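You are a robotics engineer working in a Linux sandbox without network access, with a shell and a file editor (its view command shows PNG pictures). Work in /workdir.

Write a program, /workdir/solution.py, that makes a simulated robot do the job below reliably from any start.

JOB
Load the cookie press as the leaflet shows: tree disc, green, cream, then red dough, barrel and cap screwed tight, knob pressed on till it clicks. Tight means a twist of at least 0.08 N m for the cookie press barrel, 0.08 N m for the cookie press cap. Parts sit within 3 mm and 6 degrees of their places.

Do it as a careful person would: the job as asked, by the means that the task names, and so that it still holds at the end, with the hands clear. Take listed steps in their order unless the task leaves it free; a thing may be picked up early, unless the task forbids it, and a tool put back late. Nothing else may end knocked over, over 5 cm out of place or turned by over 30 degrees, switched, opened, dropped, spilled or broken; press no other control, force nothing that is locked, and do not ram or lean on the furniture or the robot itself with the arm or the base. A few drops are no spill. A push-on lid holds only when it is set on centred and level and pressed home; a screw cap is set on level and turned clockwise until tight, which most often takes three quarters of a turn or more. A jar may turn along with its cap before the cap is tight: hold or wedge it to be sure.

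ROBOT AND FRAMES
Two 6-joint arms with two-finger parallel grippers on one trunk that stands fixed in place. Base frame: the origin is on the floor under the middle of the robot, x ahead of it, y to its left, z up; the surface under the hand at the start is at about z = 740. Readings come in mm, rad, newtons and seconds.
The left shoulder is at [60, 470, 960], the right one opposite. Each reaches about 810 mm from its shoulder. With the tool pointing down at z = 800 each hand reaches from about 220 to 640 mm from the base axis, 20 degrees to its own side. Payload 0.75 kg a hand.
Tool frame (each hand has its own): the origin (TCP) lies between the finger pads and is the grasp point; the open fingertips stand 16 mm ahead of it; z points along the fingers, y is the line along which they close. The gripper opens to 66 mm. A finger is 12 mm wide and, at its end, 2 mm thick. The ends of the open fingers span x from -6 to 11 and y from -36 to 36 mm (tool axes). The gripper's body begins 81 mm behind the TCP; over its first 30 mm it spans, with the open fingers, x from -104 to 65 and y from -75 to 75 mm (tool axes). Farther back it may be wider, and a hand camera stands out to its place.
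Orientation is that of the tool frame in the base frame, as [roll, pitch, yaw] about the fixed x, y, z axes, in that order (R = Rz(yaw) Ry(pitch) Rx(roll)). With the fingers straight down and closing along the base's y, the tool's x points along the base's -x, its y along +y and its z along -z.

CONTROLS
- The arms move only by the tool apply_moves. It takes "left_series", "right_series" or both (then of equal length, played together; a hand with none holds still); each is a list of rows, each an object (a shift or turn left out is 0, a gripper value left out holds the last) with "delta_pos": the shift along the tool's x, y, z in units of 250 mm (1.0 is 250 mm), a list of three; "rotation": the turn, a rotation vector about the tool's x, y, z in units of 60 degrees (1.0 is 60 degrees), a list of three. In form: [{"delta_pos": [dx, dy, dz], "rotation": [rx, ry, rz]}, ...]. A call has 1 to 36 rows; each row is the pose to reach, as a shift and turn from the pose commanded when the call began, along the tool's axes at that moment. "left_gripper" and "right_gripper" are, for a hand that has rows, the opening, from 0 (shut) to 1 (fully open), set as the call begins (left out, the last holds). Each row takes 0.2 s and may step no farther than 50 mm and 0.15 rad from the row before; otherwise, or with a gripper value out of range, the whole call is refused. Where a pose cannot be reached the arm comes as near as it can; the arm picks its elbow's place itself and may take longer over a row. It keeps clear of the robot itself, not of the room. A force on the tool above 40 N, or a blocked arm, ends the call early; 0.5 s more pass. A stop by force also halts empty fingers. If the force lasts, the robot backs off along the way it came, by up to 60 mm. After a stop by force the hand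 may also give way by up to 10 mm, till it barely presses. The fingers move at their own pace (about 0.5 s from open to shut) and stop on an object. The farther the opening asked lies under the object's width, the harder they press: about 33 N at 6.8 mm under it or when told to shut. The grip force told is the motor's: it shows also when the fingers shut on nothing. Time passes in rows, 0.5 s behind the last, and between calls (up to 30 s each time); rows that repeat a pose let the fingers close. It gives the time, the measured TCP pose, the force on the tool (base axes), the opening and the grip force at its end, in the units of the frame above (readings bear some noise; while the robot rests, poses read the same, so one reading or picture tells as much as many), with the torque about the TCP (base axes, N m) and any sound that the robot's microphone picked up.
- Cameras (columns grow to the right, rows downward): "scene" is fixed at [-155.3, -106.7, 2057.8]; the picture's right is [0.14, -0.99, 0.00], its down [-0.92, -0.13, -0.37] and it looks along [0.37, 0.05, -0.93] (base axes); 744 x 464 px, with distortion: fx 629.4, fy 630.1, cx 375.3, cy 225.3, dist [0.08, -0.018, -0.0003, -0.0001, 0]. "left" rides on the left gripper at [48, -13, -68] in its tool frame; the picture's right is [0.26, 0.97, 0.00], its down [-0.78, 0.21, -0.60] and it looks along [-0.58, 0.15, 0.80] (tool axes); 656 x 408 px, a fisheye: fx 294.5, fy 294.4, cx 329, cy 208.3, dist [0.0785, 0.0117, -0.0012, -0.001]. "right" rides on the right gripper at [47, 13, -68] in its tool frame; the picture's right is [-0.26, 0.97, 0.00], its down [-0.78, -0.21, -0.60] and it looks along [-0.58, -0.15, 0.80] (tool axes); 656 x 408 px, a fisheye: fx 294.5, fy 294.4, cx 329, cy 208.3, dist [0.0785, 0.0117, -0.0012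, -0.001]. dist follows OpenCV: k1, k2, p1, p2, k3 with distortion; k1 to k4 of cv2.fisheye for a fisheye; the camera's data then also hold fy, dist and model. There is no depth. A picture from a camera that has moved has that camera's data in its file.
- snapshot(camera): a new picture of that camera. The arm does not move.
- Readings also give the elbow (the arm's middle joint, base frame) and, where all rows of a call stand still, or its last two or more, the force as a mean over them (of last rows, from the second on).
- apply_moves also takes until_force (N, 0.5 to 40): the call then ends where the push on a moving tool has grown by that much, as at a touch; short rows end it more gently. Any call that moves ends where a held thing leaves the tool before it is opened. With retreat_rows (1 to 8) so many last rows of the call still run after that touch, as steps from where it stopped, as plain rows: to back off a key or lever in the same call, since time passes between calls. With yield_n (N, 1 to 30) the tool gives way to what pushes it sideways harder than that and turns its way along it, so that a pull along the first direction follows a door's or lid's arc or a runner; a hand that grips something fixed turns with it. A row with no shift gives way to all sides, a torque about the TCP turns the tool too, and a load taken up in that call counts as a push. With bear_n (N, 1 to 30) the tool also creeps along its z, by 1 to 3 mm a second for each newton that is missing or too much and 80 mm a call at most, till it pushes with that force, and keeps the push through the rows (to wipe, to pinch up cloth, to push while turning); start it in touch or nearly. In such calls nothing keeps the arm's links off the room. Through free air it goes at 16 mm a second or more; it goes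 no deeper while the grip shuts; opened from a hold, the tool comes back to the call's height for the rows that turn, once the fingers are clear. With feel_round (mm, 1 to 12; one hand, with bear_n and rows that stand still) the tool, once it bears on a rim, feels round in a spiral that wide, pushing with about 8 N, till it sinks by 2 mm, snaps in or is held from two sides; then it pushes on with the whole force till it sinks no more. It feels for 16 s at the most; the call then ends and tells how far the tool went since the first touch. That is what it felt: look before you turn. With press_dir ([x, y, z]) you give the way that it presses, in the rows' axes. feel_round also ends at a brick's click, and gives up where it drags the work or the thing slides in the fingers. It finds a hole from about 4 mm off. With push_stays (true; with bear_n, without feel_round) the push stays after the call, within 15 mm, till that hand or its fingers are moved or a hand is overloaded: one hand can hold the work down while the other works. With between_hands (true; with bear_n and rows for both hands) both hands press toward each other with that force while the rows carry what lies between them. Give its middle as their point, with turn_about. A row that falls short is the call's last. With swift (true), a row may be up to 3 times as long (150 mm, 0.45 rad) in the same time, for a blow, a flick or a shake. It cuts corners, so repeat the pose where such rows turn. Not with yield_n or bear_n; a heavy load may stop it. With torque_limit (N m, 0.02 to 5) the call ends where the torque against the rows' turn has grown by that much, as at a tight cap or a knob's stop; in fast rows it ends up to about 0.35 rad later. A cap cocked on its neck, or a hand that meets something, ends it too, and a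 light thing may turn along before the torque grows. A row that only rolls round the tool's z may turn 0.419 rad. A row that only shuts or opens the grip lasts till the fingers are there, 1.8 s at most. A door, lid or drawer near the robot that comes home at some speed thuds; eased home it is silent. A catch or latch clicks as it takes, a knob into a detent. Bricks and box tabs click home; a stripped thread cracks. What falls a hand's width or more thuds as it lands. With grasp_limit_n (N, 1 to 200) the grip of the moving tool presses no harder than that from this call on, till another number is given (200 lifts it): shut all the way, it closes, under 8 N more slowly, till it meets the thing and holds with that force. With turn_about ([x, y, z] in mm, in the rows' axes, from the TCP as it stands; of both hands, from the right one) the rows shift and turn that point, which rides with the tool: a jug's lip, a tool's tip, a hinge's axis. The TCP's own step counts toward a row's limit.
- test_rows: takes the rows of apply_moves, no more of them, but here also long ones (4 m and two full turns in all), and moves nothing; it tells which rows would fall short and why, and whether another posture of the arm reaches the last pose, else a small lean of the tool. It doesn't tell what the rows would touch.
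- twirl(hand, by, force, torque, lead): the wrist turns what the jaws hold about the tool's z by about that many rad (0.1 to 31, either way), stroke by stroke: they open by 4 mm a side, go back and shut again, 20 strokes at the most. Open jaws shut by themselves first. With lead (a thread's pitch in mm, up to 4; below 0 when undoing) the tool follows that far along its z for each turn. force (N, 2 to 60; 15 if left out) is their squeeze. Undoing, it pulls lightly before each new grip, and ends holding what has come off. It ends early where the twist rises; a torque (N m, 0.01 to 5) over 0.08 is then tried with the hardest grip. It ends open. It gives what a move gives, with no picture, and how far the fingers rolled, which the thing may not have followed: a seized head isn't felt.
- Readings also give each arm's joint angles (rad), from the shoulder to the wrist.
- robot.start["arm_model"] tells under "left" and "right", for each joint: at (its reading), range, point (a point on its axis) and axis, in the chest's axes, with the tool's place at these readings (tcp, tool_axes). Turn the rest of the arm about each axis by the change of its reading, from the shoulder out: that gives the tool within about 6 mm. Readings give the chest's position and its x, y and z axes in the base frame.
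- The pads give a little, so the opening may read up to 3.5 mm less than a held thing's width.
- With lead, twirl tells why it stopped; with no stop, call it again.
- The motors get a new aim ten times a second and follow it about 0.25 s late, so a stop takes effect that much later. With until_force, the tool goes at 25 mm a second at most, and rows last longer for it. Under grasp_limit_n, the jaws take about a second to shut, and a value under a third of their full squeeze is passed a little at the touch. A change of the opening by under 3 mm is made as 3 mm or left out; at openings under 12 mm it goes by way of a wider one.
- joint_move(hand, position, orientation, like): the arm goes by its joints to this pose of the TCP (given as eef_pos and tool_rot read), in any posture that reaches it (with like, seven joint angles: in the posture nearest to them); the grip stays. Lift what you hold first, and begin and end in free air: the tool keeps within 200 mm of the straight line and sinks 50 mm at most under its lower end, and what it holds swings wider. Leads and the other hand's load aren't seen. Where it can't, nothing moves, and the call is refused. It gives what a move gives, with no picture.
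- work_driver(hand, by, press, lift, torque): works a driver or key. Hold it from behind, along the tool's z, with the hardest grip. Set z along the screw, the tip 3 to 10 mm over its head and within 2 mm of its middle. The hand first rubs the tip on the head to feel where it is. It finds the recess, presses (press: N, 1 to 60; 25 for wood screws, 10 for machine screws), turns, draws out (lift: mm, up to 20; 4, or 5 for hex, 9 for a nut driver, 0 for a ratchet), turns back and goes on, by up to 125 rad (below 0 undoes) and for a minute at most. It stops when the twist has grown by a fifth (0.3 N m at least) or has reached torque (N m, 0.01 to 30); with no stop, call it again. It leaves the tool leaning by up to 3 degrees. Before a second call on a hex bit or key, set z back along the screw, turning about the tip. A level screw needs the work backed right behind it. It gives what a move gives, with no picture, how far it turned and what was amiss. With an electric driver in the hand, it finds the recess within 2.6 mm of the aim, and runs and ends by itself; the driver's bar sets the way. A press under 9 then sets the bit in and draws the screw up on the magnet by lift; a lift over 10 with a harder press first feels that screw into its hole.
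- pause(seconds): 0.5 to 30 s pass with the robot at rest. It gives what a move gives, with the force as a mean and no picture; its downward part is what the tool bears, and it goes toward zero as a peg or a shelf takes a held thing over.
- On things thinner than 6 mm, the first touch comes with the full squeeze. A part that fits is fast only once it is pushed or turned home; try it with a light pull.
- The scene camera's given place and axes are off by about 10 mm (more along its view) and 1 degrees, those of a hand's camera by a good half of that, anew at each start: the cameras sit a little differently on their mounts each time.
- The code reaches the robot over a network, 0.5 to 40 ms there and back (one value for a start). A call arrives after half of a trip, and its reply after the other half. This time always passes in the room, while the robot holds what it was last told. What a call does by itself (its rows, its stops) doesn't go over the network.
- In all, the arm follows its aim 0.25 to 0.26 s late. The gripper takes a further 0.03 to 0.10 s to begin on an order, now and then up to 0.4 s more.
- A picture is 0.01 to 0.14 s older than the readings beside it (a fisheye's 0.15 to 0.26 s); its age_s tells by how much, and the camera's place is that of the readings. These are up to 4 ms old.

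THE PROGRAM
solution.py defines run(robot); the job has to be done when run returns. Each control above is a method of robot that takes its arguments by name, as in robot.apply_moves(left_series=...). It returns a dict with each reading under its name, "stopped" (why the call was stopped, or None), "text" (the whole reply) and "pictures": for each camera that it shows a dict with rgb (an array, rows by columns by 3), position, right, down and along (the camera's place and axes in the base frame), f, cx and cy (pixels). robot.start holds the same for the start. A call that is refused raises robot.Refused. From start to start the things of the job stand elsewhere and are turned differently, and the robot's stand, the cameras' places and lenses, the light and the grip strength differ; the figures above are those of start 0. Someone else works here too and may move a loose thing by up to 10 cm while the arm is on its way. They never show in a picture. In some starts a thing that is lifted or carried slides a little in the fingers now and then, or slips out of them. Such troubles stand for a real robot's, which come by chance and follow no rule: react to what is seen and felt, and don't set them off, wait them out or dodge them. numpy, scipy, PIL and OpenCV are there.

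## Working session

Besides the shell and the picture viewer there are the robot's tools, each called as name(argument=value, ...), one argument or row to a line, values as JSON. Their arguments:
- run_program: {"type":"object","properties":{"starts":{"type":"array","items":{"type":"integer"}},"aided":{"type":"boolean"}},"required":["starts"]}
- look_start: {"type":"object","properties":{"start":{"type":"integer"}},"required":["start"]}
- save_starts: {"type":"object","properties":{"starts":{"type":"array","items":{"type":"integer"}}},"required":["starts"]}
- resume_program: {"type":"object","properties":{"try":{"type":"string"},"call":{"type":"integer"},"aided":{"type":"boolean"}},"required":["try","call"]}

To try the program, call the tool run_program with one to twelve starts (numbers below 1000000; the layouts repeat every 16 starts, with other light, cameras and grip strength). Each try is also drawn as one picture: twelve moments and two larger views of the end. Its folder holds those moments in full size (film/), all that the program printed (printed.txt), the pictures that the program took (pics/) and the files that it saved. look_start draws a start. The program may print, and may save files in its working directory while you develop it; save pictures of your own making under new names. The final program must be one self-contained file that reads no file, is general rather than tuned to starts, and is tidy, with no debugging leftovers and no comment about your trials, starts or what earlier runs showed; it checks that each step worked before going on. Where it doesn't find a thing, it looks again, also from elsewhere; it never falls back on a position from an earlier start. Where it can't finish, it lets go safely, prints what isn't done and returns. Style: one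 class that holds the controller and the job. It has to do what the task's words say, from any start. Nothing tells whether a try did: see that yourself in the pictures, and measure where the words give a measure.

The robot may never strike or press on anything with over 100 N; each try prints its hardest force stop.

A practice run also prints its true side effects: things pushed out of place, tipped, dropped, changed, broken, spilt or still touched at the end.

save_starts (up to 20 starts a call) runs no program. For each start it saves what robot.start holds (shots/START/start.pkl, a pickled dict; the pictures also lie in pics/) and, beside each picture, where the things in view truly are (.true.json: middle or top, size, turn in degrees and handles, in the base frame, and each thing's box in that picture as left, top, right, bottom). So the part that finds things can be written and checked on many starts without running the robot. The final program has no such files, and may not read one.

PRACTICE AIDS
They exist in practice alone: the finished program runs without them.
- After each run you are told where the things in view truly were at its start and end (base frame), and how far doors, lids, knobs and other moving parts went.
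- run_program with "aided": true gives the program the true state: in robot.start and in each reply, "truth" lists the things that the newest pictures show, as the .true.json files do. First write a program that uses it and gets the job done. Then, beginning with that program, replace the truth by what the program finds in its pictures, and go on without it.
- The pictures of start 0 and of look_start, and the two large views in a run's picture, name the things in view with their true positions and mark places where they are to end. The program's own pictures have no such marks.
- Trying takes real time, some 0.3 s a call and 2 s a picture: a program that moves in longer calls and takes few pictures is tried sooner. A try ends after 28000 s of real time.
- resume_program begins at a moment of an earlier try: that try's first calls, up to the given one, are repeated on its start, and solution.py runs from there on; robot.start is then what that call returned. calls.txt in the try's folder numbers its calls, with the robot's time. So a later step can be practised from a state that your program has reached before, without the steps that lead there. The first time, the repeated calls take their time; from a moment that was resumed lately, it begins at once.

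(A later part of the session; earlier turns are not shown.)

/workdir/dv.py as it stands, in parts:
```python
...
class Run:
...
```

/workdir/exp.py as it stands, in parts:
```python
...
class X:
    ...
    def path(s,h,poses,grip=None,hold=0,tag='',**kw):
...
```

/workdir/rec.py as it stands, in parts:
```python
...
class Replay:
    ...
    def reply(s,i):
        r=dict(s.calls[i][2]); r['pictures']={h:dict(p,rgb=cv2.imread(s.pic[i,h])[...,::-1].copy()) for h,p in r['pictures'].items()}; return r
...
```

```bash
cd /workdir; cat src/60_motion.py src/80_job.py
```

```text
class CookiePressLoader:
    """Drives both arms by their hand cameras and loads the press step by step.

    A step that doesn't go as planned raises RuntimeError and is begun again after a new look.
    """

    def __init__(self, robot):
        self.robot, self.reply = robot, robot.start
        self.left, self.right = self.arms = [self.make_arm(hand) for hand in SIDE]
        self.board, self.outlooks = None, itertools.cycle(OUTLOOKS)
        self.parts, self.pedestals, self.fitted, self.press_views = {}, [], [], []
        self.heard, self.cleared, self.ends_known, self.blocked = "", False, False, None

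    def make_arm(self, hand):
        start, q = self.robot.start, read_joints(hand, self.robot.start)
        picture, (p, axes) = start["pictures"][hand], forward(hand, q)[:2]
        camera = Rotation.from_matrix(np.c_[picture["right"], picture["down"], picture["along"]]).as_matrix()
        return Record(hand=hand, q=q, goal=q, aim=None, way=np.zeros(6), trim=np.zeros(6), push=0.0, held=None,
                      stops=[], width=start[hand + "_width"], balance=np.ones(3), model=np.zeros(len(MODEL_SPREAD)),
                      mount=(axes.T @ (picture["position"] - p), axes.T @ camera))

    # ------------------------------------------------------------ motion

    def note(self, reply):
        self.reply = reply
        self.heard += "".join(line for line in reply["text"].splitlines() if line.startswith("heard"))
        for arm in self.arms:
            arm.q, arm.width = read_joints(arm.hand, reply), reply[arm.hand + "_width"]

    def anchor(self, arm):
        """Commands the arm to where it stands, so that later rows start from a known pose."""
        arm.goal, arm.way, arm.push = arm.q, np.zeros(6), 0.0
        arm.aim = arm.goal - trail(arm, arm.goal)
        p, axes = forward(arm.hand, arm.aim)[:2]
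        try:
            self.note(self.robot.joint_move(hand=arm.hand, position=p.tolist(), like=np.insert(arm.aim, 2, 0).tolist(),
                                            orientation=Rotation.from_matrix(axes).as_euler("xyz").tolist()))
        except self.robot.Refused:
            arm.aim = arm.q

    def play(self, arm, goals, **options):
        """Leads the joints through goals, aiming off for droop and friction. None relaxes them where they are."""
        aims = [arm.aim]
        for goal in goals:
            if goal is None:
                arm.way = np.zeros(6)
            else:
                arm.way, arm.goal = np.clip(arm.way + (goal - arm.goal) / 0.002, -1, 1), goal
            last, aim = aims[-1], arm.goal - trail(arm, arm.goal)
            p, axes = forward(arm.hand, np.array([last, aim]))[:2]
            angle = max(norm(unrot(axes[0].T @ axes[1])), abs(aim - last).max())
            count = int(max(norm(p[1] - p[0]) / 42, angle / 0.13)) + 1
            aims += [last + (aim - last) * (i + 1) / count for i in range(count)]
        for first in range(0, len(aims) - 1, 36):
            p, axes = forward(arm.hand, np.array(aims[first:first + 37]))[:2]
            rows = [{"delta_pos": (axes[0].T @ (p[i] - p[0]) / 250).tolist(),
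                     "rotation": (unrot(axes[0].T @ axes[i]) / np.radians(60)).tolist()} for i in range(1, len(p))]
            self.note(self.robot.apply_moves(**{arm.hand + "_series": rows}, **options))
            if self.reply["stopped"] or "hand out of reach" in self.reply["text"]:
                reason = self.reply["stopped"] or "a move fell short"
                for each in self.arms:
                    self.anchor(each)
                if "left the tool" not in reason:
                    arm.stops.append(tool_pose(arm))
                    raise RuntimeError(reason)
                if arm.held:
                    arm.held.dropped = True
                    raise RuntimeError("the %s has slipped from the hand" % arm.held.name)
                nearest = np.argmin([np.inf if goal is None else abs(goal - arm.q).max() for goal in goals])
                return self.play(arm, goals[nearest:], **options)
        arm.aim = aims[-1]

    def line(self, arm, p, axes=None, step=25.0, start=None):
        """Joint goals that take the tool straight to a pose."""
        p0, axes0 = tool_pose(arm, arm.goal if start is None else start)
        spin = np.zeros(3) if axes is None else unrot(axes0.T @ axes)
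        count = int(max(norm(p - p0) / step, norm(spin) / 0.1)) + 1
        t = np.arange(1, count + 1)[:, None] / count
        goals = solve(arm, p0 + (p - p0) * t, axes0 @ rot(spin * t))
        if np.isnan(goals).any():
            raise RuntimeError("a pose is out of reach")
        return list(goals)

    def swing(self, arm, goal, start=None):
        """Joint goals that turn all joints evenly to a posture."""
        start = arm.goal if start is None else start
        p, axes = forward(arm.hand, np.linspace(start, goal, 9))[:2]
        angle = norm(unrot(np.swapaxes(axes[:-1], 1, 2) @ axes[1:])).max()
        return list(np.linspace(start, goal, int(8 * max(norm(np.diff(p, axis=0)).max() / 30, angle / 0.11)) + 2)[1:])

    def grip(self, arm, width, force=200):
        self.play(arm, [None])
        self.play(arm, [None], **{arm.hand + "_gripper": min(width / 66, 1.0)}, grasp_limit_n=force)

    def snap(self, arm):
        return make_view(arm, self.robot.snapshot(camera=arm.hand)["pictures"][arm.hand])

    def ease(self, arm, p, axes, back=UP * 14, learn=0.5):
        """Comes to rest at a pose from a little way back, each joint beyond its friction."""
        goal = solve(arm, p, axes)
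        lead = solve(arm, p + back, axes) - goal
        if np.isnan(lead).any():
            raise RuntimeError("a pose is out of reach")
        lead = np.where(lead < -0.002, -1, 1) * np.maximum(abs(lead), [0.006, 0.01, 0.01, 0.012, 0.012, 0.012])
        ramp = [goal + lead * t for t in (1, 0.7, 0.45, 0.25, 0.1, 0, 0, 0)]
        self.play(arm, self.line(arm, *tool_pose(arm, ramp[0]))[:-1] + ramp + [None])
        arm.trim = np.clip(arm.trim + learn * (arm.q - goal), -0.015, 0.015)

    def yield_to_work(self, arm):
        """Takes all strain off an arm that touches something, leaving it where it is."""
        arm.goal, arm.push = arm.q, 0.0
        self.play(arm, [None, None])

    def raised(self, arm, q, level):
        """The posture with the tool lifted to a level, drawn in toward the shoulder as far as it must be."""
        p, axes = tool_pose(arm, q)
        inward = -heading(bearing(arm.hand, p)) * np.arange(0, 200, 15.0)[:, None]
        options = solve(arm, p + UP * max(level - p[2], 0) + inward, np.tile(axes, (len(inward), 1, 1)))
        able = (options[:, 2] > min(q[2], 0.6) - 0.01) & (abs(options - q).max(1) < 1.2)
        return options[able.argmax()] if able.any() else q

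    def room_along(self, arm, postures, balls):
        """The least gap that the hand and what it holds keep from everything on a path."""
        p, axes = tool_pose(arm, np.array(postures))
        gap = clearance(p, axes, arm.width if arm.held else 66, balls, self.board).min()
        for *centre, size in balls_of([arm.held.body] if arm.held else []):
            points = p + axes @ centre
            nearest = (norm(points[:, None] - balls[:, :3]) - balls[:, 3]).min()
            gap = min(gap, headroom(self.board, points).min() - size, nearest - size)
        return gap

    def travel(self, arm, goal, opening=None, rest=2):
        """Goes to a posture by the lowest way that is clear: up, across and down."""
        if np.isnan(goal).any():
            raise RuntimeError("a pose is out of reach")
        for other in self.arms:
            if other is not arm and not other.held and abs(other.goal - self.park_pose(other)).max() > 0.1:
                self.follow_route(other, self.park_pose(other), 66, 0)
        self.follow_route(arm, goal, opening, rest)

    def follow_route(self, arm, goal, opening, rest):
        balls, routes = balls_of([*self.parts.values(), *self.pedestals]), []
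        for level in (0, 830, 860, 890, 920, 950, 985, 1020, 1060, 1100):
            up, down = self.raised(arm, arm.goal, level), self.raised(arm, goal, level)
            crossing = self.swing(arm, down, up)
            route = self.swing(arm, up) + crossing + self.swing(arm, goal, down)
            routes.append((self.room_along(arm, crossing, balls), route))
            if routes[-1][0] > 18:
                break
        options = {} if opening is None or arm.held else {arm.hand + "_gripper": opening / 66}
        self.play(arm, max(routes, key=lambda route: route[0])[1] + [goal] * rest, **options)

    def back_off(self, arm, distance):
        p, axes = tool_pose(arm, arm.goal)
        self.play(arm, self.line(arm, p - axes[:, 2] * distance, step=15))

    def lift(self, arm, height, step=12.0):
        self.play(arm, self.line(arm, tool_pose(arm, arm.goal)[0] + UP * height, step=step))

    # ------------------------------------------------------------ the steps

    def offer(self, arm, name, level, either_end=False):
        """Fetches a part and holds it over a level of the press, or for None over the rod's end."""
        if not self.press_views:
            self.inspect(arm)
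        if level is None:
            centre = on_axis(self.at_seat("plunger"), SHAPES["plunger"].height)
        else:
            centre = on_axis(self.press, level)
        self.fetch(name, arm, either_end)
        return centre, self.present(arm, centre)

    def fit_disc(self, name):
        arm = self.left
        if name not in self.fitted:
            self.shift("foot", self.station_for_barrel)
            self.aim(arm, *self.offer(arm, name, SHAPES["foot"].height + 5), gap=0.0)
            self.set_fitted([name])
            self.withdraw(arm)
        self.confirm(arm, name)

    def fit_barrel(self, name):
        """Screws the barrel in. Its ends look alike, so it is turned over if the first one doesn't bite."""
        arm = self.left
        for _ in range(4):
            if name not in self.fitted:
                self.shift("foot", self.station_for_barrel)
                self.enter(arm, *self.offer(arm, name, SHAPES["foot"].height, either_end=not self.ends_known))
                self.set_fitted(self.fitted + [name])
            self.take_hold(arm, name)
            tight, self.press_views = self.screw_down(arm), []
            if self.foot_follows(arm):
                self.withdraw(arm)
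                if tight:
                    return
            else:
                self.set_fitted(self.fitted[:-1])
                arm.held.body, arm.held.grasp, self.ends_known = flipped(arm.held.body), len(GRASPS[name]) - 1, True
                self.put(arm, self.plan(name, fitter=arm))
                self.confirm(arm, "disc")
        raise RuntimeError("the barrel doesn't get tight")

    def station_for_barrel(self, spots):
        return station_cost(self.left, spots, 785, 935)

    def station_for_loading(self, spots):
        """The cost of each spot for work by the right arm, with the left one able to reach the rod."""
        return station_cost(self.right, spots, 890, 1005) + np.where(radius("left", spots) < 755, 0, np.inf)

    def move_press(self):
        """Takes the press to where it can be loaded, after clearing that place."""
        here = self.press.base + lattice(np.eye(3), (15, 15, 0), 15.0)
        if self.cleared and np.isfinite(self.station_for_loading(here)).any():
            return
        spots = free_spots(self.board, 30.0)
        near = {name: norm(spots[:, :2] - middle(body)[:2]) for name, body in self.parts.items() if name != "foot"}
        cost = self.station_for_loading(spots)
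        for name, distance in near.items():
            cost += np.where(distance < 110, 1 if name in SEATS else np.inf, np.maximum(170 - distance, 0) * 0.002)
        station = spots[cost.argmin()]
        for name in near:
            if near[name][cost.argmin()] < 110:
                self.shift(name, lambda spots: np.minimum(station_cost(self.right, spots, 770, 860), 1.5)
                           + np.where(norm((spots - station)[:, :2]) > 140, 0, np.inf))
        self.shift("foot", lambda spots: np.where(norm((spots - station)[:, :2]) < 10, 0, np.inf))
        self.cleared, self.press_views = True, []

    def fit_dough(self, name):
        arm = self.right
        if name not in self.fitted:
            self.move_press()
            self.enter(arm, *self.offer(arm, name, MOUTH, either_end=True))
            self.set_fitted(self.fitted + [name])
            self.lift(arm, on_axis(self.press, MOUTH)[2] + 21 - tool_pose(arm)[0][2], 3)
            self.withdraw(arm)
        self.confirm(arm, name)

    def fit_plunger(self, name):
        arm = self.right
        if name not in self.fitted:
            self.move_press()
            self.enter(arm, *self.offer(arm, name, MOUTH))
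            self.set_fitted(self.fitted + [name])
            self.lift(arm, on_axis(self.press, SEATS[name])[2] + 3 - self.height_of(arm), 5)
            self.withdraw(arm)
        self.confirm(arm, name)

    def fit_cap(self, name):
        arm = self.right
        if name not in self.fitted:
            self.move_press()
            top, axes = self.offer(arm, name, None)
            self.enter(arm, top, axes, tip=15)
            self.set_fitted(self.fitted + [name])
            mouth = on_axis(self.press, MOUTH)
            above = tool_for(arm.held.body, make_body(SHAPES[name], mouth + UP * 18), axes)[0]
            self.play(arm, self.line(arm, above, axes, 6))
            self.enter(arm, mouth, axes)
        self.take_hold(arm, name)
        if not self.screw_down(arm):
            raise RuntimeError("the cap doesn't get tight")
        self.withdraw(arm)
        self.confirm(arm, name)
        if self.at_seat(name).base[2] > on_axis(self.press, SEATS[name] + 3.5)[2]:
            raise RuntimeError("the cap has not come down on the barrel")

    def clamp_rod(self, arm):
        """Holds the rod from the side, the fingers resting on the cap, so that the dough is spared the push."""
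        axes, boss = pointing(bearing(arm.hand, self.press.base), np.pi / 2), SEATS["cap"] + SHAPES["cap"].height
        self.inspect_side(arm)
        p = on_axis(self.press, boss + 17) - axes[:, 2] * 6
        self.play(arm, self.line(arm, p - axes[:, 2] * 60, axes), **{arm.hand + "_gripper": 0.6})
        self.ease(arm, p, axes, unit(UP - axes[:, 2]) * 8, learn=0)
        self.grip(arm, 17)
        self.lift(arm, -18, 3)
        self.play(arm, [arm.goal] * 3, **{arm.hand + "_gripper": 0.0})
        self.play(arm, [arm.goal] * 3)
        if not 7 < arm.width < 14:
            raise RuntimeError("the rod is not between the fingers")

    def unclamp_rod(self, arm):
        self.play(arm, [arm.goal] * 2, **{arm.hand + "_gripper": 17 / 66})
        self.yield_to_work(arm)
        self.lift(arm, 8, 3)
        self.grip(arm, 40)
        self.back_off(arm, 110)
        self.play(arm, self.swing(arm, self.park_pose(arm)))

    def fit_knob(self, name):
        arm = self.right
        if name not in self.fitted:
            self.move_press()
            top, axes = self.offer(arm, name, None)
            self.heard = ""
            self.enter(arm, top, axes)
            self.set_fitted(self.fitted + [name])
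            self.sink(arm, top[2] - 9)
        if "snap" not in self.heard:
            self.take_hold(arm, name)
            try:
                self.clamp_rod(self.left)
                for force in range(8, 37, 4):
                    if "snap" not in self.heard:
                        self.bear(arm, force)
                self.yield_to_work(arm)
                self.withdraw(arm)
            finally:
                self.unclamp_rod(self.left)
        if "snap" not in self.heard:
            raise RuntimeError("the knob has not clicked")
        if arm.held:
            self.withdraw(arm)
        self.confirm(arm, name)

    def free_hands(self):
        """Lets go of what is fitted or lost, takes both hands up and sets down what they still hold."""
        for arm in self.arms:
            if arm.push:
                self.yield_to_work(arm)
            held = arm.held
            if held and (held.name in self.fitted or not self.holds(arm)):
                self.let_go(arm)
                if held.name not in self.fitted:
                    self.parts[held.name].doubt = 100.0
            height = tool_pose(arm)[0][2]
            if height < 1000:
                self.play(arm, self.line(arm, *tool_pose(arm, self.raised(arm, arm.goal, height + 60)), step=8))
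        for arm in self.arms:
            if arm.held:
                self.put(arm, self.plan(arm.held.name,
                                        spot_cost=lambda spots: np.minimum(station_cost(arm, spots, 770, 900), 1.5)))

    def adopt(self, name):
        """Counts a part as fitted if it has come to sit in the press all the same."""
        body = self.parts.get(name)
        near = not body or norm((middle(body) - self.press.base)[:2]) < 40
        if name not in self.fitted and near and not self.press.doubt and self.press.axis[2] > 0.99:
            self.examine(name)
            if self.seated(name) or self.in_mouth(name):
                self.set_fitted(self.fitted + [name])
        self.press_views = []

    def recover(self, name):
        """Frees the hands after a trouble in a part's step and finds out where everything is now."""
        blocked, self.blocked = self.blocked, None
        self.free_hands()
        self.adopt(name)
        doubtful = [part for part, body in self.parts.items() if body.doubt]
        if len(doubtful) == 1 and all(part in self.parts or part in self.fitted for part in SEATS):
            self.look_for(doubtful[0])
        else:
            self.look_round()
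        self.adopt(name)
        if blocked:
            self.make_room(blocked)

    def load(self, name, step):
        """Runs one step, and again after each trouble."""
        trouble = None
        for _ in range(7):
            try:
                if trouble:
                    self.recover(name)
                return step(name)
            except (RuntimeError, self.robot.Refused, ValueError, LookupError) as new:
                trouble = new
        raise trouble

    def stand_down(self):
        """Leaves the hands empty and clear of the work."""
        for _ in range(2):
            try:
                self.free_hands()
                for arm in self.arms if self.board is not None else ():
                    self.follow_route(arm, self.park_pose(arm), 66, 2)
                return
            except Exception as error:
                print("Trouble in standing down: %s." % error)

    def run(self):
        steps = {"disc": self.fit_disc, "barrel": self.fit_barrel, "green": self.fit_dough, "cream": self.fit_dough,
                 "red": self.fit_dough, "plunger": self.fit_plunger, "cap": self.fit_cap, "knob": self.fit_knob}
        try:
            self.survey()
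            for name in list(steps):
                self.load(name, steps[name])
                del steps[name]
            print("The cookie press is loaded.")
        except Exception as error:
            print("Stopped, as %s. Not fitted: %s." % (error, ", ".join(steps)))
        self.stand_down()
```

```bash
cd /workdir; cat > /tmp/t30.py <<'E'
import sys, pickle
sys.path.insert(0,'/workdir')
from rec import *
r=Replay('runs/051_start121')
for c in range(126,134):
    try:
        rep=r.reply(c)
        print(c, rep['text'][:700].replace('\n',' | '))
    except Exception as e: print(c,e)
    print()
E
./py /tmp/t30.py; sed -n 120,136p runs/051_start121/calls.txt | cut -c1-200; head -3 runs/051_start121/log.txt | cut -c1-900; cat src/55_const.py
```

```text
126 taken

127 time_s: 317.9 | left_eef_pos: [245.1, 457.3, 1041.6] | left_tool_rot: [-3.077, 0.002, -3.128] | left_wrist_force: [1.3, -0.1, 0.9] | left_wrist_torque: [0.03, 0.06, 0.03] | left_width: 65.9 | left_grip_force: 0.0 | left_joint angles: [0.0, -0.583, 0.0, 2.161, 0.065, 1.562, 0.012] | left_elbow: [-56.2, 469.9, 1242.8] | right_eef_pos: [244.5, -339.6, 1130.4] | right_tool_rot: [-2.698, -0.004, -1.274] | right_wrist_force: [3.2, 4.2, 6.3] | right_wrist_torque: [-0.14, 0.18, -0.08] | right_width: 65.5 | right_grip_force: 0.0 | right_joint angles: [0.803, -0.677, 0.0, 1.979, -0.215, 1.45, -1.082] | right_elbow: [-37.9, -572.0, 1231.2] | right joints allow a turn about the tool's z of: [4.014, -1.92] | chest position: [-0.1, 0.1, 960

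128 time_s: 323.1 | left_eef_pos: [245.0, 457.3, 1041.6] | left_tool_rot: [-3.077, 0.002, -3.128] | left_wrist_force: [0.9, -0.2, 2.0] | left_wrist_torque: [0.0, 0.01, 0.03] | left_width: 65.9 | left_grip_force: 0.0 | left_joint angles: [0.0, -0.583, 0.0, 2.162, 0.065, 1.56, 0.01] | left_elbow: [-56.2, 469.9, 1242.8] | right_eef_pos: [196.7, -366.0, 978.0] | right_tool_rot: [2.995, -0.705, 0.773] | right_wrist_force: [1.3, 1.2, 5.5] | right_wrist_torque: [-0.16, 0.21, -0.08] | right_width: 65.5 | right_grip_force: 0.0 | right_joint angles: [0.958, -1.194, 0.0, 2.756, -0.332, 0.93, -2.794] | right_elbow: [-87.9, -679.8, 1126.0] | right hand out of reach, approached as far as the arm can: row 23 (row 23: the arm would meet the rob

129 time_s: 323.8 | left_eef_pos: [245.0, 457.3, 1041.6] | left_tool_rot: [-3.077, 0.002, -3.128] | left_wrist_force: [1.4, 1.0, 0.3] | left_wrist_torque: [0.03, 0.04, -0.01] | left_width: 65.9 | left_grip_force: 0.0 | left_joint angles: [0.0, -0.583, 0.0, 2.162, 0.065, 1.56, 0.01] | left_elbow: [-56.2, 469.9, 1242.8] | right_eef_pos: [196.9, -365.8, 976.8] | right_tool_rot: [2.993, -0.707, 0.775] | right_wrist_force: [0.8, -0.2, 4.7] | right_wrist_torque: [-0.19, 0.27, -0.08] | right_width: 65.5 | right_grip_force: 0.2 | right_joint angles: [0.96, -1.194, 0.0, 2.759, -0.335, 0.925, -2.793] | right_elbow: [-87.9, -679.8, 1126.0] | chest position: [-0.1, 0.1, 960.1] | chest axes: [[1.0, 0.0, 0.0], [0.0, 1.0, 0.0], [0.0, 0.0, 1.0]]

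130 time_s: 324.5 | left_eef_pos: [245.0, 457.3, 1041.6] | left_tool_rot: [-3.077, 0.002, -3.128] | left_wrist_force: [1.1, 0.0, 0.3] | left_wrist_torque: [0.03, 0.01, 0.06] | left_width: 65.9 | left_grip_force: 0.0 | left_joint angles: [0.0, -0.583, 0.0, 2.162, 0.065, 1.56, 0.01] | left_elbow: [-56.2, 469.9, 1242.8] | right_eef_pos: [196.5, -365.4, 977.4] | right_tool_rot: [2.995, -0.708, 0.777] | right_wrist_force: [1.0, 1.5, 0.0] | right_wrist_torque: [0.13, -0.05, 0.04] | right_width: 65.5 | right_grip_force: 0.1 | right_joint angles: [0.97, -1.196, 0.0, 2.761, -0.342, 0.927, -2.78] | right_elbow: [-85.0, -682.0, 1125.0] | chest position: [-0.1, 0.1, 960.1] | chest axes: [[1.0, 0.0, 0.0], [0.0, 1.0, 0.0], [0.0, 0.0, 1.0]]

131 time_s: 326.6 | left_eef_pos: [245.0, 457.3, 1041.6] | left_tool_rot: [-3.077, 0.002, -3.128] | left_wrist_force: [1.2, 0.1, 0.0] | left_wrist_torque: [0.03, 0.03, 0.04] | left_width: 65.9 | left_grip_force: 0.0 | left_joint angles: [0.0, -0.585, 0.0, 2.162, 0.065, 1.56, 0.01] | left_elbow: [-56.2, 469.9, 1242.8] | right_eef_pos: [196.9, -367.0, 1033.8] | right_tool_rot: [2.999, -0.7, 0.771] | right_wrist_force: [-2.6, -4.5, -5.8] | right_wrist_torque: [0.16, -0.22, 0.04] | right_width: 65.5 | right_grip_force: 0.0 | right_joint angles: [0.93, -1.166, 0.0, 2.56, -0.276, 1.086, -2.887] | right_elbow: [-90.9, -672.1, 1133.0] | right joints allow a turn about the tool's z of: [5.934, -0.175] | chest position: [-0.1, 0.1, 960.1] | c

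132 time_s: 328.2 | left_eef_pos: [247.3, 457.6, 1038.5] | left_tool_rot: [-3.081, -0.011, -3.123] | left_wrist_force: [-4.6, 0.0, -3.8] | left_mean force: [-5.17, 0.28, -3.69] | left_wrist_torque: [-0.11, 0.28, 0.01] | left_width: 65.9 | left_grip_force: 0.1 | left_joint angles: [0.0, -0.565, 0.0, 2.161, 0.061, 1.557, 0.017] | left_elbow: [-50.8, 469.8, 1244.8] | right_eef_pos: [197.0, -367.0, 1034.3] | right_tool_rot: [3.0, -0.7, 0.77] | right_wrist_force: [-2.6, -2.4, -5.8] | right_mean force: [-2.83, -2.64, -6.36] | right_wrist_torque: [0.13, -0.2, 0.02] | right_width: 65.5 | right_grip_force: 0.1 | right_joint angles: [0.929, -1.166, 0.0, 2.56, -0.274, 1.087, -2.889] | right_elbow: [-90.9, -672.1, 1133.0] | left joints allow a 

133 time_s: 335.9 | left_eef_pos: [248.3, 457.6, 1039.8] | left_tool_rot: [-3.08, -0.005, -3.123] | left_wrist_force: [-3.6, 0.6, -2.3] | left_wrist_torque: [-0.05, 0.16, -0.06] | left_width: 65.9 | left_grip_force: 0.0 | left_joint angles: [0.0, -0.565, 0.0, 2.157, 0.061, 1.557, 0.019] | left_elbow: [-50.8, 469.8, 1244.8] | right_eef_pos: [236.6, -471.8, 1096.5] | right_tool_rot: [-3.077, -0.035, -2.951] | right_wrist_force: [-4.8, 0.0, -6.1] | right_wrist_torque: [-0.03, -0.31, 0.02] | right_width: 65.5 | right_grip_force: 0.1 | right_joint angles: [0.068, -0.578, 0.0, 1.976, -0.07, 1.772, -0.138] | right_elbow: [-54.0, -477.9, 1244.0] | right joints allow a turn about the tool's z of: [3.142, -2.793] | chest position: [-0.1, 0.

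120 294.7 s snapshot
121 301.1 s apply_moves
122 303.0 s apply_moves
123 303.1 s snapshot
124 305.8 s apply_moves
125 305.8 s snapshot
126 310.2 s apply_moves
127 310.2 s snapshot
128 317.9 s apply_moves
129 323.1 s apply_moves
130 323.8 s joint_move
131 324.5 s joint_move
132 326.6 s apply_moves
133 328.2 s apply_moves
134 335.9 s apply_moves
135 337.9 s apply_moves
   0    0.0  > survey 
  58  118.2    = locate {'disc': ('disc', (-0.61, -0.27, 4.87)), 'flower': ('disc', (0.67, 0.04, 4.3)), 'star': ('disc', (0.0, -0.7, 5.1)), 'green': ('dough', (-0.32, -0.31, 4.89)), 'red': ('dough', (0.49, 0.09, 4.51)), 'foot': ('foot', (0.15, -0.15, 4.25)), 'cap': ('cap', (0.24, -0.24, 4.47)), 'knob': ('knob', (-0.07, 0.1, 4.1)), 'plunger': ('plunger', (-0.09, 0.08, 5.17)), 'cream': ('dough', (-0.11, -0.02, 5.2)), 'barrel': ('barrel', (-0.15, 0.14, 4.82))} [v0,v1,v2,v3] -> [star] 
  58  118.2    > look_round 
# ---------------------------------------------------------------- the job

# Survey views: the spot aimed at, from the board's middle (ahead, to the arm's own side); the tool's
# azimuth, tilt and roll; the camera's distance.
SURVEY = [(-60, 320, 0, 0, 0, 330), (100, 300, 0, 0.1, 0, 330), (0, 250, 0, 0, 1.5, 310),
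          (-110, 170, 0.3, 0.15, 2.7, 330), (110, 130, 0.2, 0.2, 0, 330), (-60, 50, 0.3, 0, 0, 320),
          (60, 60, 1.0, 0.45, 0.9, 380), (-20, 180, 0.5, 0, -1.6, 310), (60, 200, -0.4, 0.4, 0, 430)]
OUTLOOKS = [(25, 30), (-70, -40), (50, -45), (-35, 75)]  # shifts of those spots for later looks

# Height of each part's underside over the foot's, when it is fitted, and of the barrel's mouth.
SEATS = {"foot": 0, "disc": 11, "barrel": 14, "green": 14, "cream": 42, "red": 70, "plunger": 98, "cap": 127,
         "knob": 185.5}
MOUTH = 139.0
DOUGHS = ("green", "cream", "red")
TIGHT = 0.16  # N m, twice what is asked
SHOULDER_ONLY = np.eye(6)[1]
# Where a part is tried after it has landed on a rim, in the tool's x and y.
DITHER = [(0, 0), (0, 0), (1, 0), (-1, 0), (0, 1), (0, -1), (1.8, 0.8), (-1.8, -0.8), (1.8, -0.8), (-1.8, 0.8)]
```

```bash
cd /workdir; cat > /tmp/t30.py <<'E'
import sys, pickle
sys.path.insert(0,'/workdir')
from rec import *
r=Replay('runs/051_start121')
print(r.reply(128)['text'][600:1400])
from dv import *
for d in ('runs/051_start121','runs/051_start131'):
    R=Run(d)
    print(type(R.fits), len(R.fits))
    for f in R.fits[:3]:
        print(str(f)[:300])
E
./py /tmp/t30.py; cat src/10_kin.py; sed -n 1,200p dv.py
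```

```text
ight hand out of reach, approached as far as the arm can: row 23 (row 23: the arm would meet the robot's body; short by 8.0 mm and 0.0 rad)
right joints allow a turn about the tool's z of: [5.76, -0.175]
chest position: [-0.1, 0.1, 960.1]
chest axes: [[1.0, 0.0, 0.0], [0.0, 1.0, 0.0], [0.0, 0.0, 1.0]]
<class 'list'> 0
<class 'list'> 64
{'who': 'settle_fit/refit', 'body': namespace(shape=namespace(kind='foot', rims=array([[17.3,  0. ,  0. , ..., -1. ,  0. ,  0. ],
       [17.3,  0. ,  0.1, ..., -1. ,  0. ,  0. ],
       [17.3,  0. ,  0.2, ..., -1. ,  0. ,  0. ],
       ...,
       [17.3, 10.8,  5.9, ..., -0. ,  0. ,  0. ],
       [
{'who': 'settle_fit/refit', 'body': namespace(shape=namespace(kind='disc', rims=array([[22.8,  0. ,  0. , ..., -0. ,  0. ,  0. ],
       [22.8,  0. ,  0.1, ..., -0. ,  0. ,  0. ],
       [22.8,  0. ,  0.2, ..., -0. ,  0. ,  0. ],
       ...,
       [22.8,  3. ,  6. , ...,  1. ,  0. ,  0. ],
       [
{'who': 'settle_fit/refit', 'body': namespace(shape=namespace(kind='disc', rims=array([[22.8,  0. ,  0. , ..., -0. ,  0. ,  0. ],
       [22.8,  0. ,  0.1, ..., -0. ,  0. ,  0. ],
       [22.8,  0. ,  0.2, ..., -0. ,  0. ,  0. ],
       ...,
       [22.8,  3. ,  6. , ...,  1. ,  0. ,  0. ],
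       [
"""Loads the cookie press: disc, barrel, three doughs, plunger, cap and knob.

Lengths are in mm, angles in rad and forces in N. Every part is a solid of revolution, and its
pose is the middle of its underside together with the direction of its axis.
"""
import itertools
from types import SimpleNamespace as Record

import cv2
import numpy as np
from scipy.spatial.transform import Rotation

UP = np.array([0.0, 0.0, 1.0])
TABLE_Z, BOARD_Z = 740.0, 750.0
BOARD_HALF = np.array([165.0, 400.0])
LEAFLET_BEHIND = 190.0  # the least distance from the board's middle to the foot of the leaning leaflet

# ---------------------------------------------------------------- kinematics

SIDE = {"left": -1.0, "right": 1.0}
SHOULDER = {hand: np.array([60.0, -470.0 * side, 960.0]) for hand, side in SIDE.items()}
UPPER_ARM, FOREARM, HAND = np.array([59.55, 0.0, 300.0]), 300.0, 199.8
JOINT_LOW = np.array([-2.4, -1.6, 0.45, -1.45, -1.5, -2.75])
JOINT_HIGH = np.array([2.4, 1.1, 2.85, 1.45, 2.05, 2.75])
FRICTION = np.array([2.0, 10.5, 8.0, 3.0, 4.5, 4.0]) * 1e-3  # how far each joint trails its aim
STIFFNESS = np.array([43.0, 265.0, 227.0, 10.4, 37.1, 10.4])  # N m per rad


def norm(v):
    return np.linalg.norm(v, axis=-1)


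def unit(v):
    return v / (norm(v)[..., None] + 1e-12)


def rot(vector):
    return Rotation.from_rotvec(vector).as_matrix()


def unrot(matrix):
    return Rotation.from_matrix(matrix).as_rotvec()


def turn(axis, angle):
    """Rotation matrices about the x (0), y (1) or z (2) axis."""
    i, j = (axis + 1) % 3, (axis + 2) % 3
    m = np.zeros(np.shape(angle) + (3, 3))
    m[..., axis, axis] = 1
    m[..., i, i] = m[..., j, j] = np.cos(angle)
    m[..., j, i] = np.sin(angle)
    m[..., i, j] = -m[..., j, i]
    return m


def frame(axis):
    """The smallest rotation that takes z to the given axis."""
    pivot = np.cross(UP, axis)
    if norm(pivot) < 1e-9:
        pivot = np.array([1e-9, 0.0, 0.0])
    return rot(pivot / norm(pivot) * np.arctan2(norm(pivot), axis[2]))


def heading(azimuth):
    return np.array([np.cos(azimuth), np.sin(azimuth), 0.0])


def bearing(hand, point):
    """Azimuth of a point as seen from that hand's shoulder."""
    d = point[:2] - SHOULDER[hand][:2]
    return np.arctan2(d[1], d[0])


def pointing(azimuth, tilt=0.0, roll=0.0):
    """Tool axes with the fingers down, leaning by tilt toward the azimuth, then rolled."""
    return turn(2, azimuth) @ turn(1, np.pi - tilt) @ turn(2, roll)


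def forward(hand, q):
    """TCP, tool axes, elbow and wrist for joint angles q, one set or many."""
    s = SIDE[hand]
    upper = turn(2, s * q[..., 0]) @ turn(1, q[..., 1])
    fore = upper @ turn(1, q[..., 2])
    axes = fore @ turn(2, s * q[..., 3]) @ turn(1, q[..., 4]) @ turn(2, s * q[..., 5])
    elbow = SHOULDER[hand] + upper @ UPPER_ARM
    wrist = elbow + fore[..., 2] * FOREARM
    return wrist + axes[..., 2] * HAND, axes, elbow, wrist


def jacobian(hand, q):
    """Shift (rows 0 to 2) and turn (rows 3 to 5) of the tool for each joint."""
    p, axes = forward(hand, q + np.vstack([np.zeros(6), np.eye(6) * 1e-6]))[:2]
    return np.hstack([p[1:] - p[0], unrot(axes[1:] @ axes[0].T)]).T * 1e6


def inverse(hand, p, axes):
    """Joint angles for tool poses; NaN where the arm is too short."""
    s = SIDE[hand]
    w = p - axes[..., 2] * HAND - SHOULDER[hand]
    upper, slant = norm(UPPER_ARM), np.arctan2(UPPER_ARM[0], UPPER_ARM[2])
    c = (norm(w) ** 2 - upper ** 2 - FOREARM ** 2) / (2 * upper * FOREARM)
    bend = np.arccos(np.where(abs(c) < 1, c, np.nan))
    swing = np.arctan2(w[..., 1], w[..., 0])
    lift = (np.arctan2(norm(w[..., :2]), w[..., 2])
            - np.arctan2(FOREARM * np.sin(bend), upper + FOREARM * np.cos(bend)))
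    m = np.swapaxes(turn(2, swing) @ turn(1, lift + bend), -1, -2) @ axes
    k = np.where(m[..., 0, 2] < 0, -1.0, 1.0)
    return np.stack([s * swing, lift - slant, bend + slant,
                     s * np.arctan2(k * m[..., 1, 2], k * m[..., 0, 2]),
                     k * np.arccos(np.clip(m[..., 2, 2], -1, 1)),
                     s * np.arctan2(k * m[..., 2, 1], -k * m[..., 2, 0])], -1)


def within_limits(q):
    return ((q > JOINT_LOW) & (q < JOINT_HIGH)).all(-1)


def radius(hand, point):
    return norm(point[..., :2] - SHOULDER[hand][:2])


def flex(arm, q):
    """True joint angles less the motors' readings: fixed offsets and sag under the arm's weight."""
    p, axes, _, wrist = forward(arm.hand, q)
    r = radius(arm.hand, p)
    error = np.zeros(q.shape) + arm.model[:6]
    error[..., 1] += arm.model[6] * r / 400
    error[..., 2] += arm.model[7] * (np.sin(q[..., 1] + q[..., 2]) + 0.4 * norm(axes[..., :2, 2]))
    error[..., 4] += arm.model[8] * (radius(arm.hand, wrist) - r) / 200
    return error


def tool_pose(arm, q=None):
    """True TCP and tool axes for motor readings q, by default the present ones."""
    q = arm.q if q is None else q
    p, axes = forward(arm.hand, q + flex(arm, q))[:2]
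    return p + arm.model[9:12], axes


def solve(arm, p, axes):
    """Motor readings at which the tool truly has this pose."""
    q = inverse(arm.hand, p - arm.model[9:12], axes)
    return q - flex(arm, q - flex(arm, q))


def read_joints(hand, reply):
    """Joint readings, sharpened by the reading of the tool's pose."""
    q = np.delete(np.array(reply[hand + "_joint angles"], float), 2)
    p, axes = forward(hand, q)[:2]
    told = Rotation.from_euler("xyz", reply[hand + "_tool_rot"]).as_matrix()
    weight = np.repeat([1 / 0.15, 1 / 0.001], 3)
    miss = np.r_[reply[hand + "_eef_pos"] - p, unrot(told @ axes.T)] * weight
    rows = np.vstack([jacobian(hand, q) * weight[:, None], np.eye(6) / 0.0006])
    return q + np.linalg.lstsq(rows, np.r_[miss, np.zeros(6)], rcond=None)[0]


def trail(arm, q):
    """Where the joints come to rest less their aim, for the arm's way of travel and push."""
    droop = np.array([0, -4 + 17 * radius(arm.hand, forward(arm.hand, q)[0]) / 400, 7, 0, 0, 0]) * 1e-3
    load = jacobian(arm.hand, q)[2] * arm.push / 1000 / STIFFNESS if arm.push else 0
    return droop - arm.way * FRICTION + arm.trim + load

import sys; sys.path.insert(0,'/workdir')
from press import *; import press; from rec import *
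import time
np.set_printoptions(precision=1,suppress=True,linewidth=220)
COL=[(0,255,0),(255,0,255),(255,255,0),(0,255,255),(255,0,0)]
def draw(view,pts,scale=1,crop=None,mask=False,text=None):
    im=cv2.resize(np.clip(view.image,0,255).astype(np.uint8),None,fx=scale,fy=scale,interpolation=cv2.INTER_CUBIC)
    if mask: cv2.drawContours(im,cv2.findContours(cv2.resize(view.free,None,fx=scale,fy=scale),cv2.RETR_LIST,cv2.CHAIN_APPROX_NONE)[0],-1,(255,128,0),1)
    for k,P in enumerate(pts):
        for u in project(view,P):
            if np.isfinite(u).all() and abs(u).max()<3000: cv2.circle(im,tuple(int(round(v)) for v in ((u+.5)*scale-.5)),1 if scale>2.5 else 0,COL[k%5],-1)
    if crop is not None: im=cv2.getRectSubPix(im,(int(crop[2]*scale),int(crop[3]*scale)),(float(crop[0]*scale),float(crop[1]*scale)))
    if text: cv2.putText(im,text,(3,12),0,.4,(255,255,0))
    return im
def sheet(ims,cols=3,size=None,out='/tmp/a.png'):
    if size: ims=[cv2.resize(i,size,interpolation=cv2.INTER_AREA) for i in ims]
    h=max(i.shape[0] for i in ims); w=max(i.shape[1] for i in ims)
    W=np.zeros((h*((len(ims)+cols-1)//cols),w*min(cols,len(ims)),3),np.uint8)
    for k,i in enumerate(ims): W[h*(k//cols):h*(k//cols)+i.shape[0],w*(k%cols):w*(k%cols)+i.shape[1]]=i
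    cv2.imwrite(out,W[...,::-1])
NAMES={'foot':'press foot','disc':'tree disc','barrel':'barrel','green':'green dough','cream':'cream dough','red':'red dough','plunger':'plunger','cap':'press cap','knob':'knob','flower':'flower','star':'star disc','board':'board'}
def tr(truth,name):
    for k,t in truth.items():
        if NAMES[name] in k: return t
SURV=['runs/036_start2']+sorted(glob.glob('/workdir/runs/037_start*'))
KIND=dict(foot='foot',disc='disc',flower='disc',star='disc',green='dough',cream='dough',red='dough',plunger='plunger',cap='cap',knob='knob',barrel='barrel')
def truebody(truth,n):
    t=tr(truth,n); sh=SHAPES[KIND[n]]; c=np.array(t['centre'],float)
    if n=='barrel' and t['tilt']>60: a=heading(np.radians(t['yaw']-90)); c[2]=772.7; return make_body(sh,c-a*62.5,a)
    return make_body(sh,np.r_[c[:2],760 if KIND[n]=='disc' else 750]) if t['tilt']<5 else None
def surveyed(d):
    r=Replay(d); m=CookiePressLoader(r); V=m.survey(); calibrate(m.arms,V,m.board,[],[60,40,25,15,8,4,3]); [setattr(a,'balance',find_balance([v for v in V if v.arm is a],m.board)) for a in m.arms]; return r,m,V
def tomodel(m,truth):
    b=tr(truth,'board'); R=turn(2,m.board[2]-np.radians(b['yaw']+90)); c=np.r_[b['centre'][:2],0]
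    return lambda p: R@(np.array(p,float)-c)+np.r_[m.board[:2],0]
import json
def layout(k):
    T={}
    for kk in (k,k+16,k+32):
      for f in glob.glob(f'shots/{kk}/pics/*.true.json')+glob.glob(f'shots/{kk}/*.true.json'):
        j=json.load(open(f)); j=j['things'] if isinstance(j,dict) else j
        for t in j: T[t['name']]=t
    return T
def anybody(T,n):
    t=tr(T,n); sh=SHAPES[KIND[n]]; b=truebody(T,n)
    if b: return b
    a=heading(np.radians(t['yaw']-90))*np.sin(np.radians(t['tilt']))+UP*np.cos(np.radians(t['tilt']))
    return make_body(sh,np.array(t['centre'])+.5-a*sh.height/2,a)
class Run:
    def __init__(s,d):
        s.d=d; s.D=pickle.load(open(d+'/dev.pkl','rb')); s.r=Replay(d); s.arms={a.hand:a for a in s.D['arms']}; s.fits=s.D['fits']; s.board=s.D['board']
    def view(s,n):
        v=s.D['views'][n]; a=s.arms[v['hand']]; a.q=v['q']; a.width=v['width']
        w=make_view(a,s.r.reply(v['call'])['pictures'][v['hand']]); w.n=n; w.truth=v['truth']; return w
    def of(s,n,who=''): return [f for f in s.fits if n in f['views'] and who in f['who']]
```

```bash
cd /workdir; cat src/40_find.py
```

```text
# ---------------------------------------------------------------- finding parts

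# Each part's shape and its tint: log red/green, log blue/green and log green against the board's blue.
PARTS = {"disc": ("disc", (-0.61, -0.27, 4.87)), "flower": ("disc", (0.67, 0.04, 4.3)),
         "star": ("disc", (0.0, -0.7, 5.1)), "green": ("dough", (-0.32, -0.31, 4.89)),
         "red": ("dough", (0.49, 0.09, 4.51)), "foot": ("foot", (0.15, -0.15, 4.25)),
         "cap": ("cap", (0.24, -0.24, 4.47)), "knob": ("knob", (-0.07, 0.1, 4.1)),
         "plunger": ("plunger", (-0.09, 0.08, 5.17)), "cream": ("dough", (-0.11, -0.02, 5.2)),
         "barrel": ("barrel", (-0.15, 0.14, 4.82))}
# The hue, as the first two entries of a tint, of what may be seen down the barrel.
HUES = {"disc": (-0.4, -0.2), "green": (-0.27, -0.28), "cream": (0.0, -0.14), "red": (0.52, 0.05)}
OVER_WOOD = np.array([0.08, -0.12, -0.05])  # how the clear barrel's tint changes off the board
BOARD_RGB = np.array([80.0, 115.0, 160.0])
PEDESTAL = 10.0
# Angles between a part's axis and the vertical at which it can rest, the likeliest first.
RESTS = {"foot": (0, np.pi, 1.84), "disc": (0,), "barrel": (np.pi / 2, 0, np.pi), "dough": (0, np.pi / 2),
         "plunger": (0, 1.726), "cap": (0, np.pi, np.pi / 2), "knob": (0, np.pi, 1.27), "press": (0, 1.655)}
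ASLANT = 0.5  # the angle of a short part that has tipped over the board's edge


def on_board(board, point, margin=0.0):
    local = (point[..., :2] - board[:2]) @ turn(2, board[2])[:2, :2]
    return (abs(local) < BOARD_HALF - margin).all(-1)


def depth_below(shape, axis):
    """How far a shape with this axis reaches below its middle."""
    r, z = shape.skin.T
    return (r * norm(axis[:2]) - (z - shape.height / 2) * axis[2]).max()


def resting(shape, spot, floor, tilt=0.0, azimuth=0.0):
    """A body that rests on a floor at that height, with its middle over the spot."""
    axis = heading(azimuth) * np.sin(tilt) + UP * np.cos(tilt)
    return make_body(shape, np.r_[spot[:2], floor + depth_below(shape, axis)] - axis * shape.height / 2, axis)


def come_to_rest(body):
    """The resting pose on the board that is nearest to a body's pose."""
    tilts = RESTS[body.shape.kind] + (np.pi,) * (body.shape.kind == "dough")
    tilt = min(tilts, key=lambda t: abs(np.cos(t) - body.axis[2]))
    return resting(body.shape, middle(body), BOARD_Z, tilt, np.arctan2(body.axis[1], body.axis[0]))


def find_balance(views, board):
    """Gains that give the board its known colour in one camera, where there is no glare on it."""
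    patches = lattice(turn(2, board[2]), (150, 380, 0), 15) + np.r_[board[:2], BOARD_Z]
    colours = np.vstack([sample(view.image, project(view, patches))[in_sight(view, patches)] for view in views])
    return BOARD_RGB / np.median(colours[blueness(colours) > np.percentile(blueness(colours), 60)], 0)


def tints(views, points):
    """The tint of each point: its median over the views that see it."""
    seen = []
    for view in views:
        pixels = project(view, points)
        colours = sample(view.image, pixels) * view.arm.balance
        seen.append(np.where(sample(view.free, pixels)[..., None] > 0, colours, np.inf))
    ranked = np.sort(seen, 0)
    count = np.isfinite(ranked).sum(0, keepdims=True)
    rgb = np.log(np.take_along_axis(ranked, count // 2, 0)[0].clip(0, 1e4) + 15)
    return np.stack([rgb[..., 0] - rgb[..., 1], rgb[..., 2] - rgb[..., 1], rgb[..., 1]], -1)


def likeness(tint, name):
    spread = (0.075, 0.08, 0.17) if name in ("barrel", "cream", "plunger") else (0.13, 0.11, 0.3)
    return np.exp(-0.5 * norm((tint - PARTS[name][1]) / spread) ** 2)


def share_of(hue, view, points, margin):
    """The share of the points that show a hue in a view."""
    return (in_sight(view, points) & (norm(tints([view], points)[:, :2] - HUES[hue]) < margin)).mean()


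def is_missing(body, view):
    """Whether the view shows bare board where the body should hide it."""
    red, blue, green = tints([view], ring(body, 2, 0.7 * body.shape.radius)).T
    return ((blue > 0.12) & (blue - red > 0.33) & (green > 4.35)).mean() > 0.75


def tint_map(views, board):
    """Tints over the board and the table round it, at the height of the parts."""
    grid = level_grid(np.arange(-240, 208, 3.0), np.arange(-520, 520, 3.0), 767.0)
    grid = grid @ turn(2, board[2]).T + np.r_[board[:2], 0]
    return grid, tints(views, grid)


def likely_spots(name, grid, tint, taken):
    """Up to five spots that have the part's tint, away from the bodies that are known."""
    score = likeness(tint, name)
    for body in taken:
        for height in np.linspace(0, body.shape.height, 7):
            score[norm(grid[..., :2] - on_axis(body, height)[:2]) < body.shape.radius + 3] = 0
    size = 6.0 if name in ("foot", "barrel") else 3.0
    score, spots = cv2.GaussianBlur(score, (0, 0), size) - cv2.GaussianBlur(score, (0, 0), 3 * size), []
    least = max(0.25 * score.max(), 0.03)
    while len(spots) < 5 and score.max() > least:
        spots.append(grid[np.unravel_index(score.argmax(), score.shape)])
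        score[norm(grid - spots[-1]) < 45] = 0
    return spots


def level_axes(body):
    """Axes whose z is up and whose x lies under the body's own axis."""
    return turn(2, np.arctan2(body.axis[1], body.axis[0]))


def settle_fit(body, views, others, reaches=(5, 3, 2, 2)):
    """Fits a body that rests on something; one that stands on an end is held upright."""
    tilt = 0.002 if abs(body.axis[2]) > 0.999 else 0.1
    return fit_body(body, views, (10, 10, 0.7 + 10 * tilt, 0.002 if tilt < 0.1 else 0.2, tilt, 0.2), level_axes(body),
                    others, reaches)


def sure_match(shape):
    """The share of its outline that a part shows when it is well found; the clear barrel shows less."""
    return 0.36 if shape.kind in ("barrel", "press") else 0.5


def nearest_views(views, spot):
    return sorted(views, key=lambda view: norm(view.eye - spot) + (0 if in_sight(view, spot) else 1000))[:6]


def rest_at(shape, spot, views, board, others):
    """The resting pose near a spot that best explains the pictures."""
    kind, best, reach = shape.kind, None, 28 if shape.radius > 30 else 14
    views = nearest_views(views, spot)
    floors = [BOARD_Z + PEDESTAL, BOARD_Z, TABLE_Z] if kind == "disc" else [BOARD_Z, TABLE_Z]
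    if on_board(board, spot, 30):
        floors.pop()
    for tilt in RESTS[kind] + (() if on_board(board, spot, 30) or shape.height > 40 else (ASLANT,)):
        whole = np.pi if tilt == np.pi / 2 and kind in ("barrel", "dough") else 2 * np.pi
        found = []
        for azimuth in np.arange(0, whole, 9.0 / shape.height + 0.07) if np.sin(tilt) > 0.01 else [0.0]:
            body = resting(shape, spot, floors[0], tilt, azimuth)
            shifts = lattice(level_axes(body), (reach + 0.35 * shape.height * np.sin(tilt), reach, 0), 2.0)
            shifts = np.vstack([shifts + UP * (floor - floors[0]) for floor in floors])
            found.append(search_body(body, views, shifts))
        for body in sorted(found, key=lambda b: -b.support)[:2]:
            body = settle_fit(body, views, others)
            if tilt == ASLANT and on_board(board, middle(body), 5):
                continue
            if best is None or body.match > best.match + (0.02 if tilt == RESTS[kind][0] else 0.07):
                best = body
        if best.match > sure_match(shape) + (0 if on_board(board, middle(best), 5) else 0.2):
            break
    return best


def clear_tint(body, views, board):
    """How well the tints along a body's axis suit the clear barrel, from 0 to 1."""
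    points = on_axis(body, np.linspace(8, 117, 16)[:, None])
    tint = tints(nearest_views(views, middle(body)), points) - OVER_WOOD * ~on_board(board, points)[:, None]
    return likeness(tint, "barrel").mean()


def find_part(name, old, views, board, chart, others):
    """The best body for a part among the spots of its tint, or None.

    One that was seen before is also sought where it was, and on the table round the board, up to the leaflet.
    """
    shape, best = old.shape if old else SHAPES[PARTS[name][0]], None
    grid, tint = chart
    spots = likely_spots(name, grid[:-9], tint[:-9], others)
    if old:
        beside = np.where(on_board(board, grid)[..., None], 0, tint - OVER_WOOD * (name == "barrel"))
        spots += [middle(old)] + likely_spots(name, grid, beside, others)[:3]
    for spot in spots:
        body = rest_at(shape, spot, views, board, others)
        sharp = body.match > sure_match(shape) + (0.12 if shape.height < 40 else 0)
        if name == "barrel":
            body.match += 0.25 * (clear_tint(body, views, board) - 0.3)
        if best is None or body.match > best.match + 0.03:
            best = body
        if sharp and best.match > sure_match(shape):
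            break
    return best if best is not None and best.match > max(0.65 * sure_match(shape), 0.32) else None


def find_again(old, views, others):
    """A part in the pose that it had, close to its last place, or None. The clear barrel is sought farther."""
    reach = 110 if old.doubt and old.shape.kind == "barrel" else 14
    views = nearest_views(views, middle(old))
    body = settle_fit(search_body(old, views, lattice(np.eye(3), (reach, reach, 0), 2.0)), views, others)
    return body if body.match > sure_match(old.shape) else None
```

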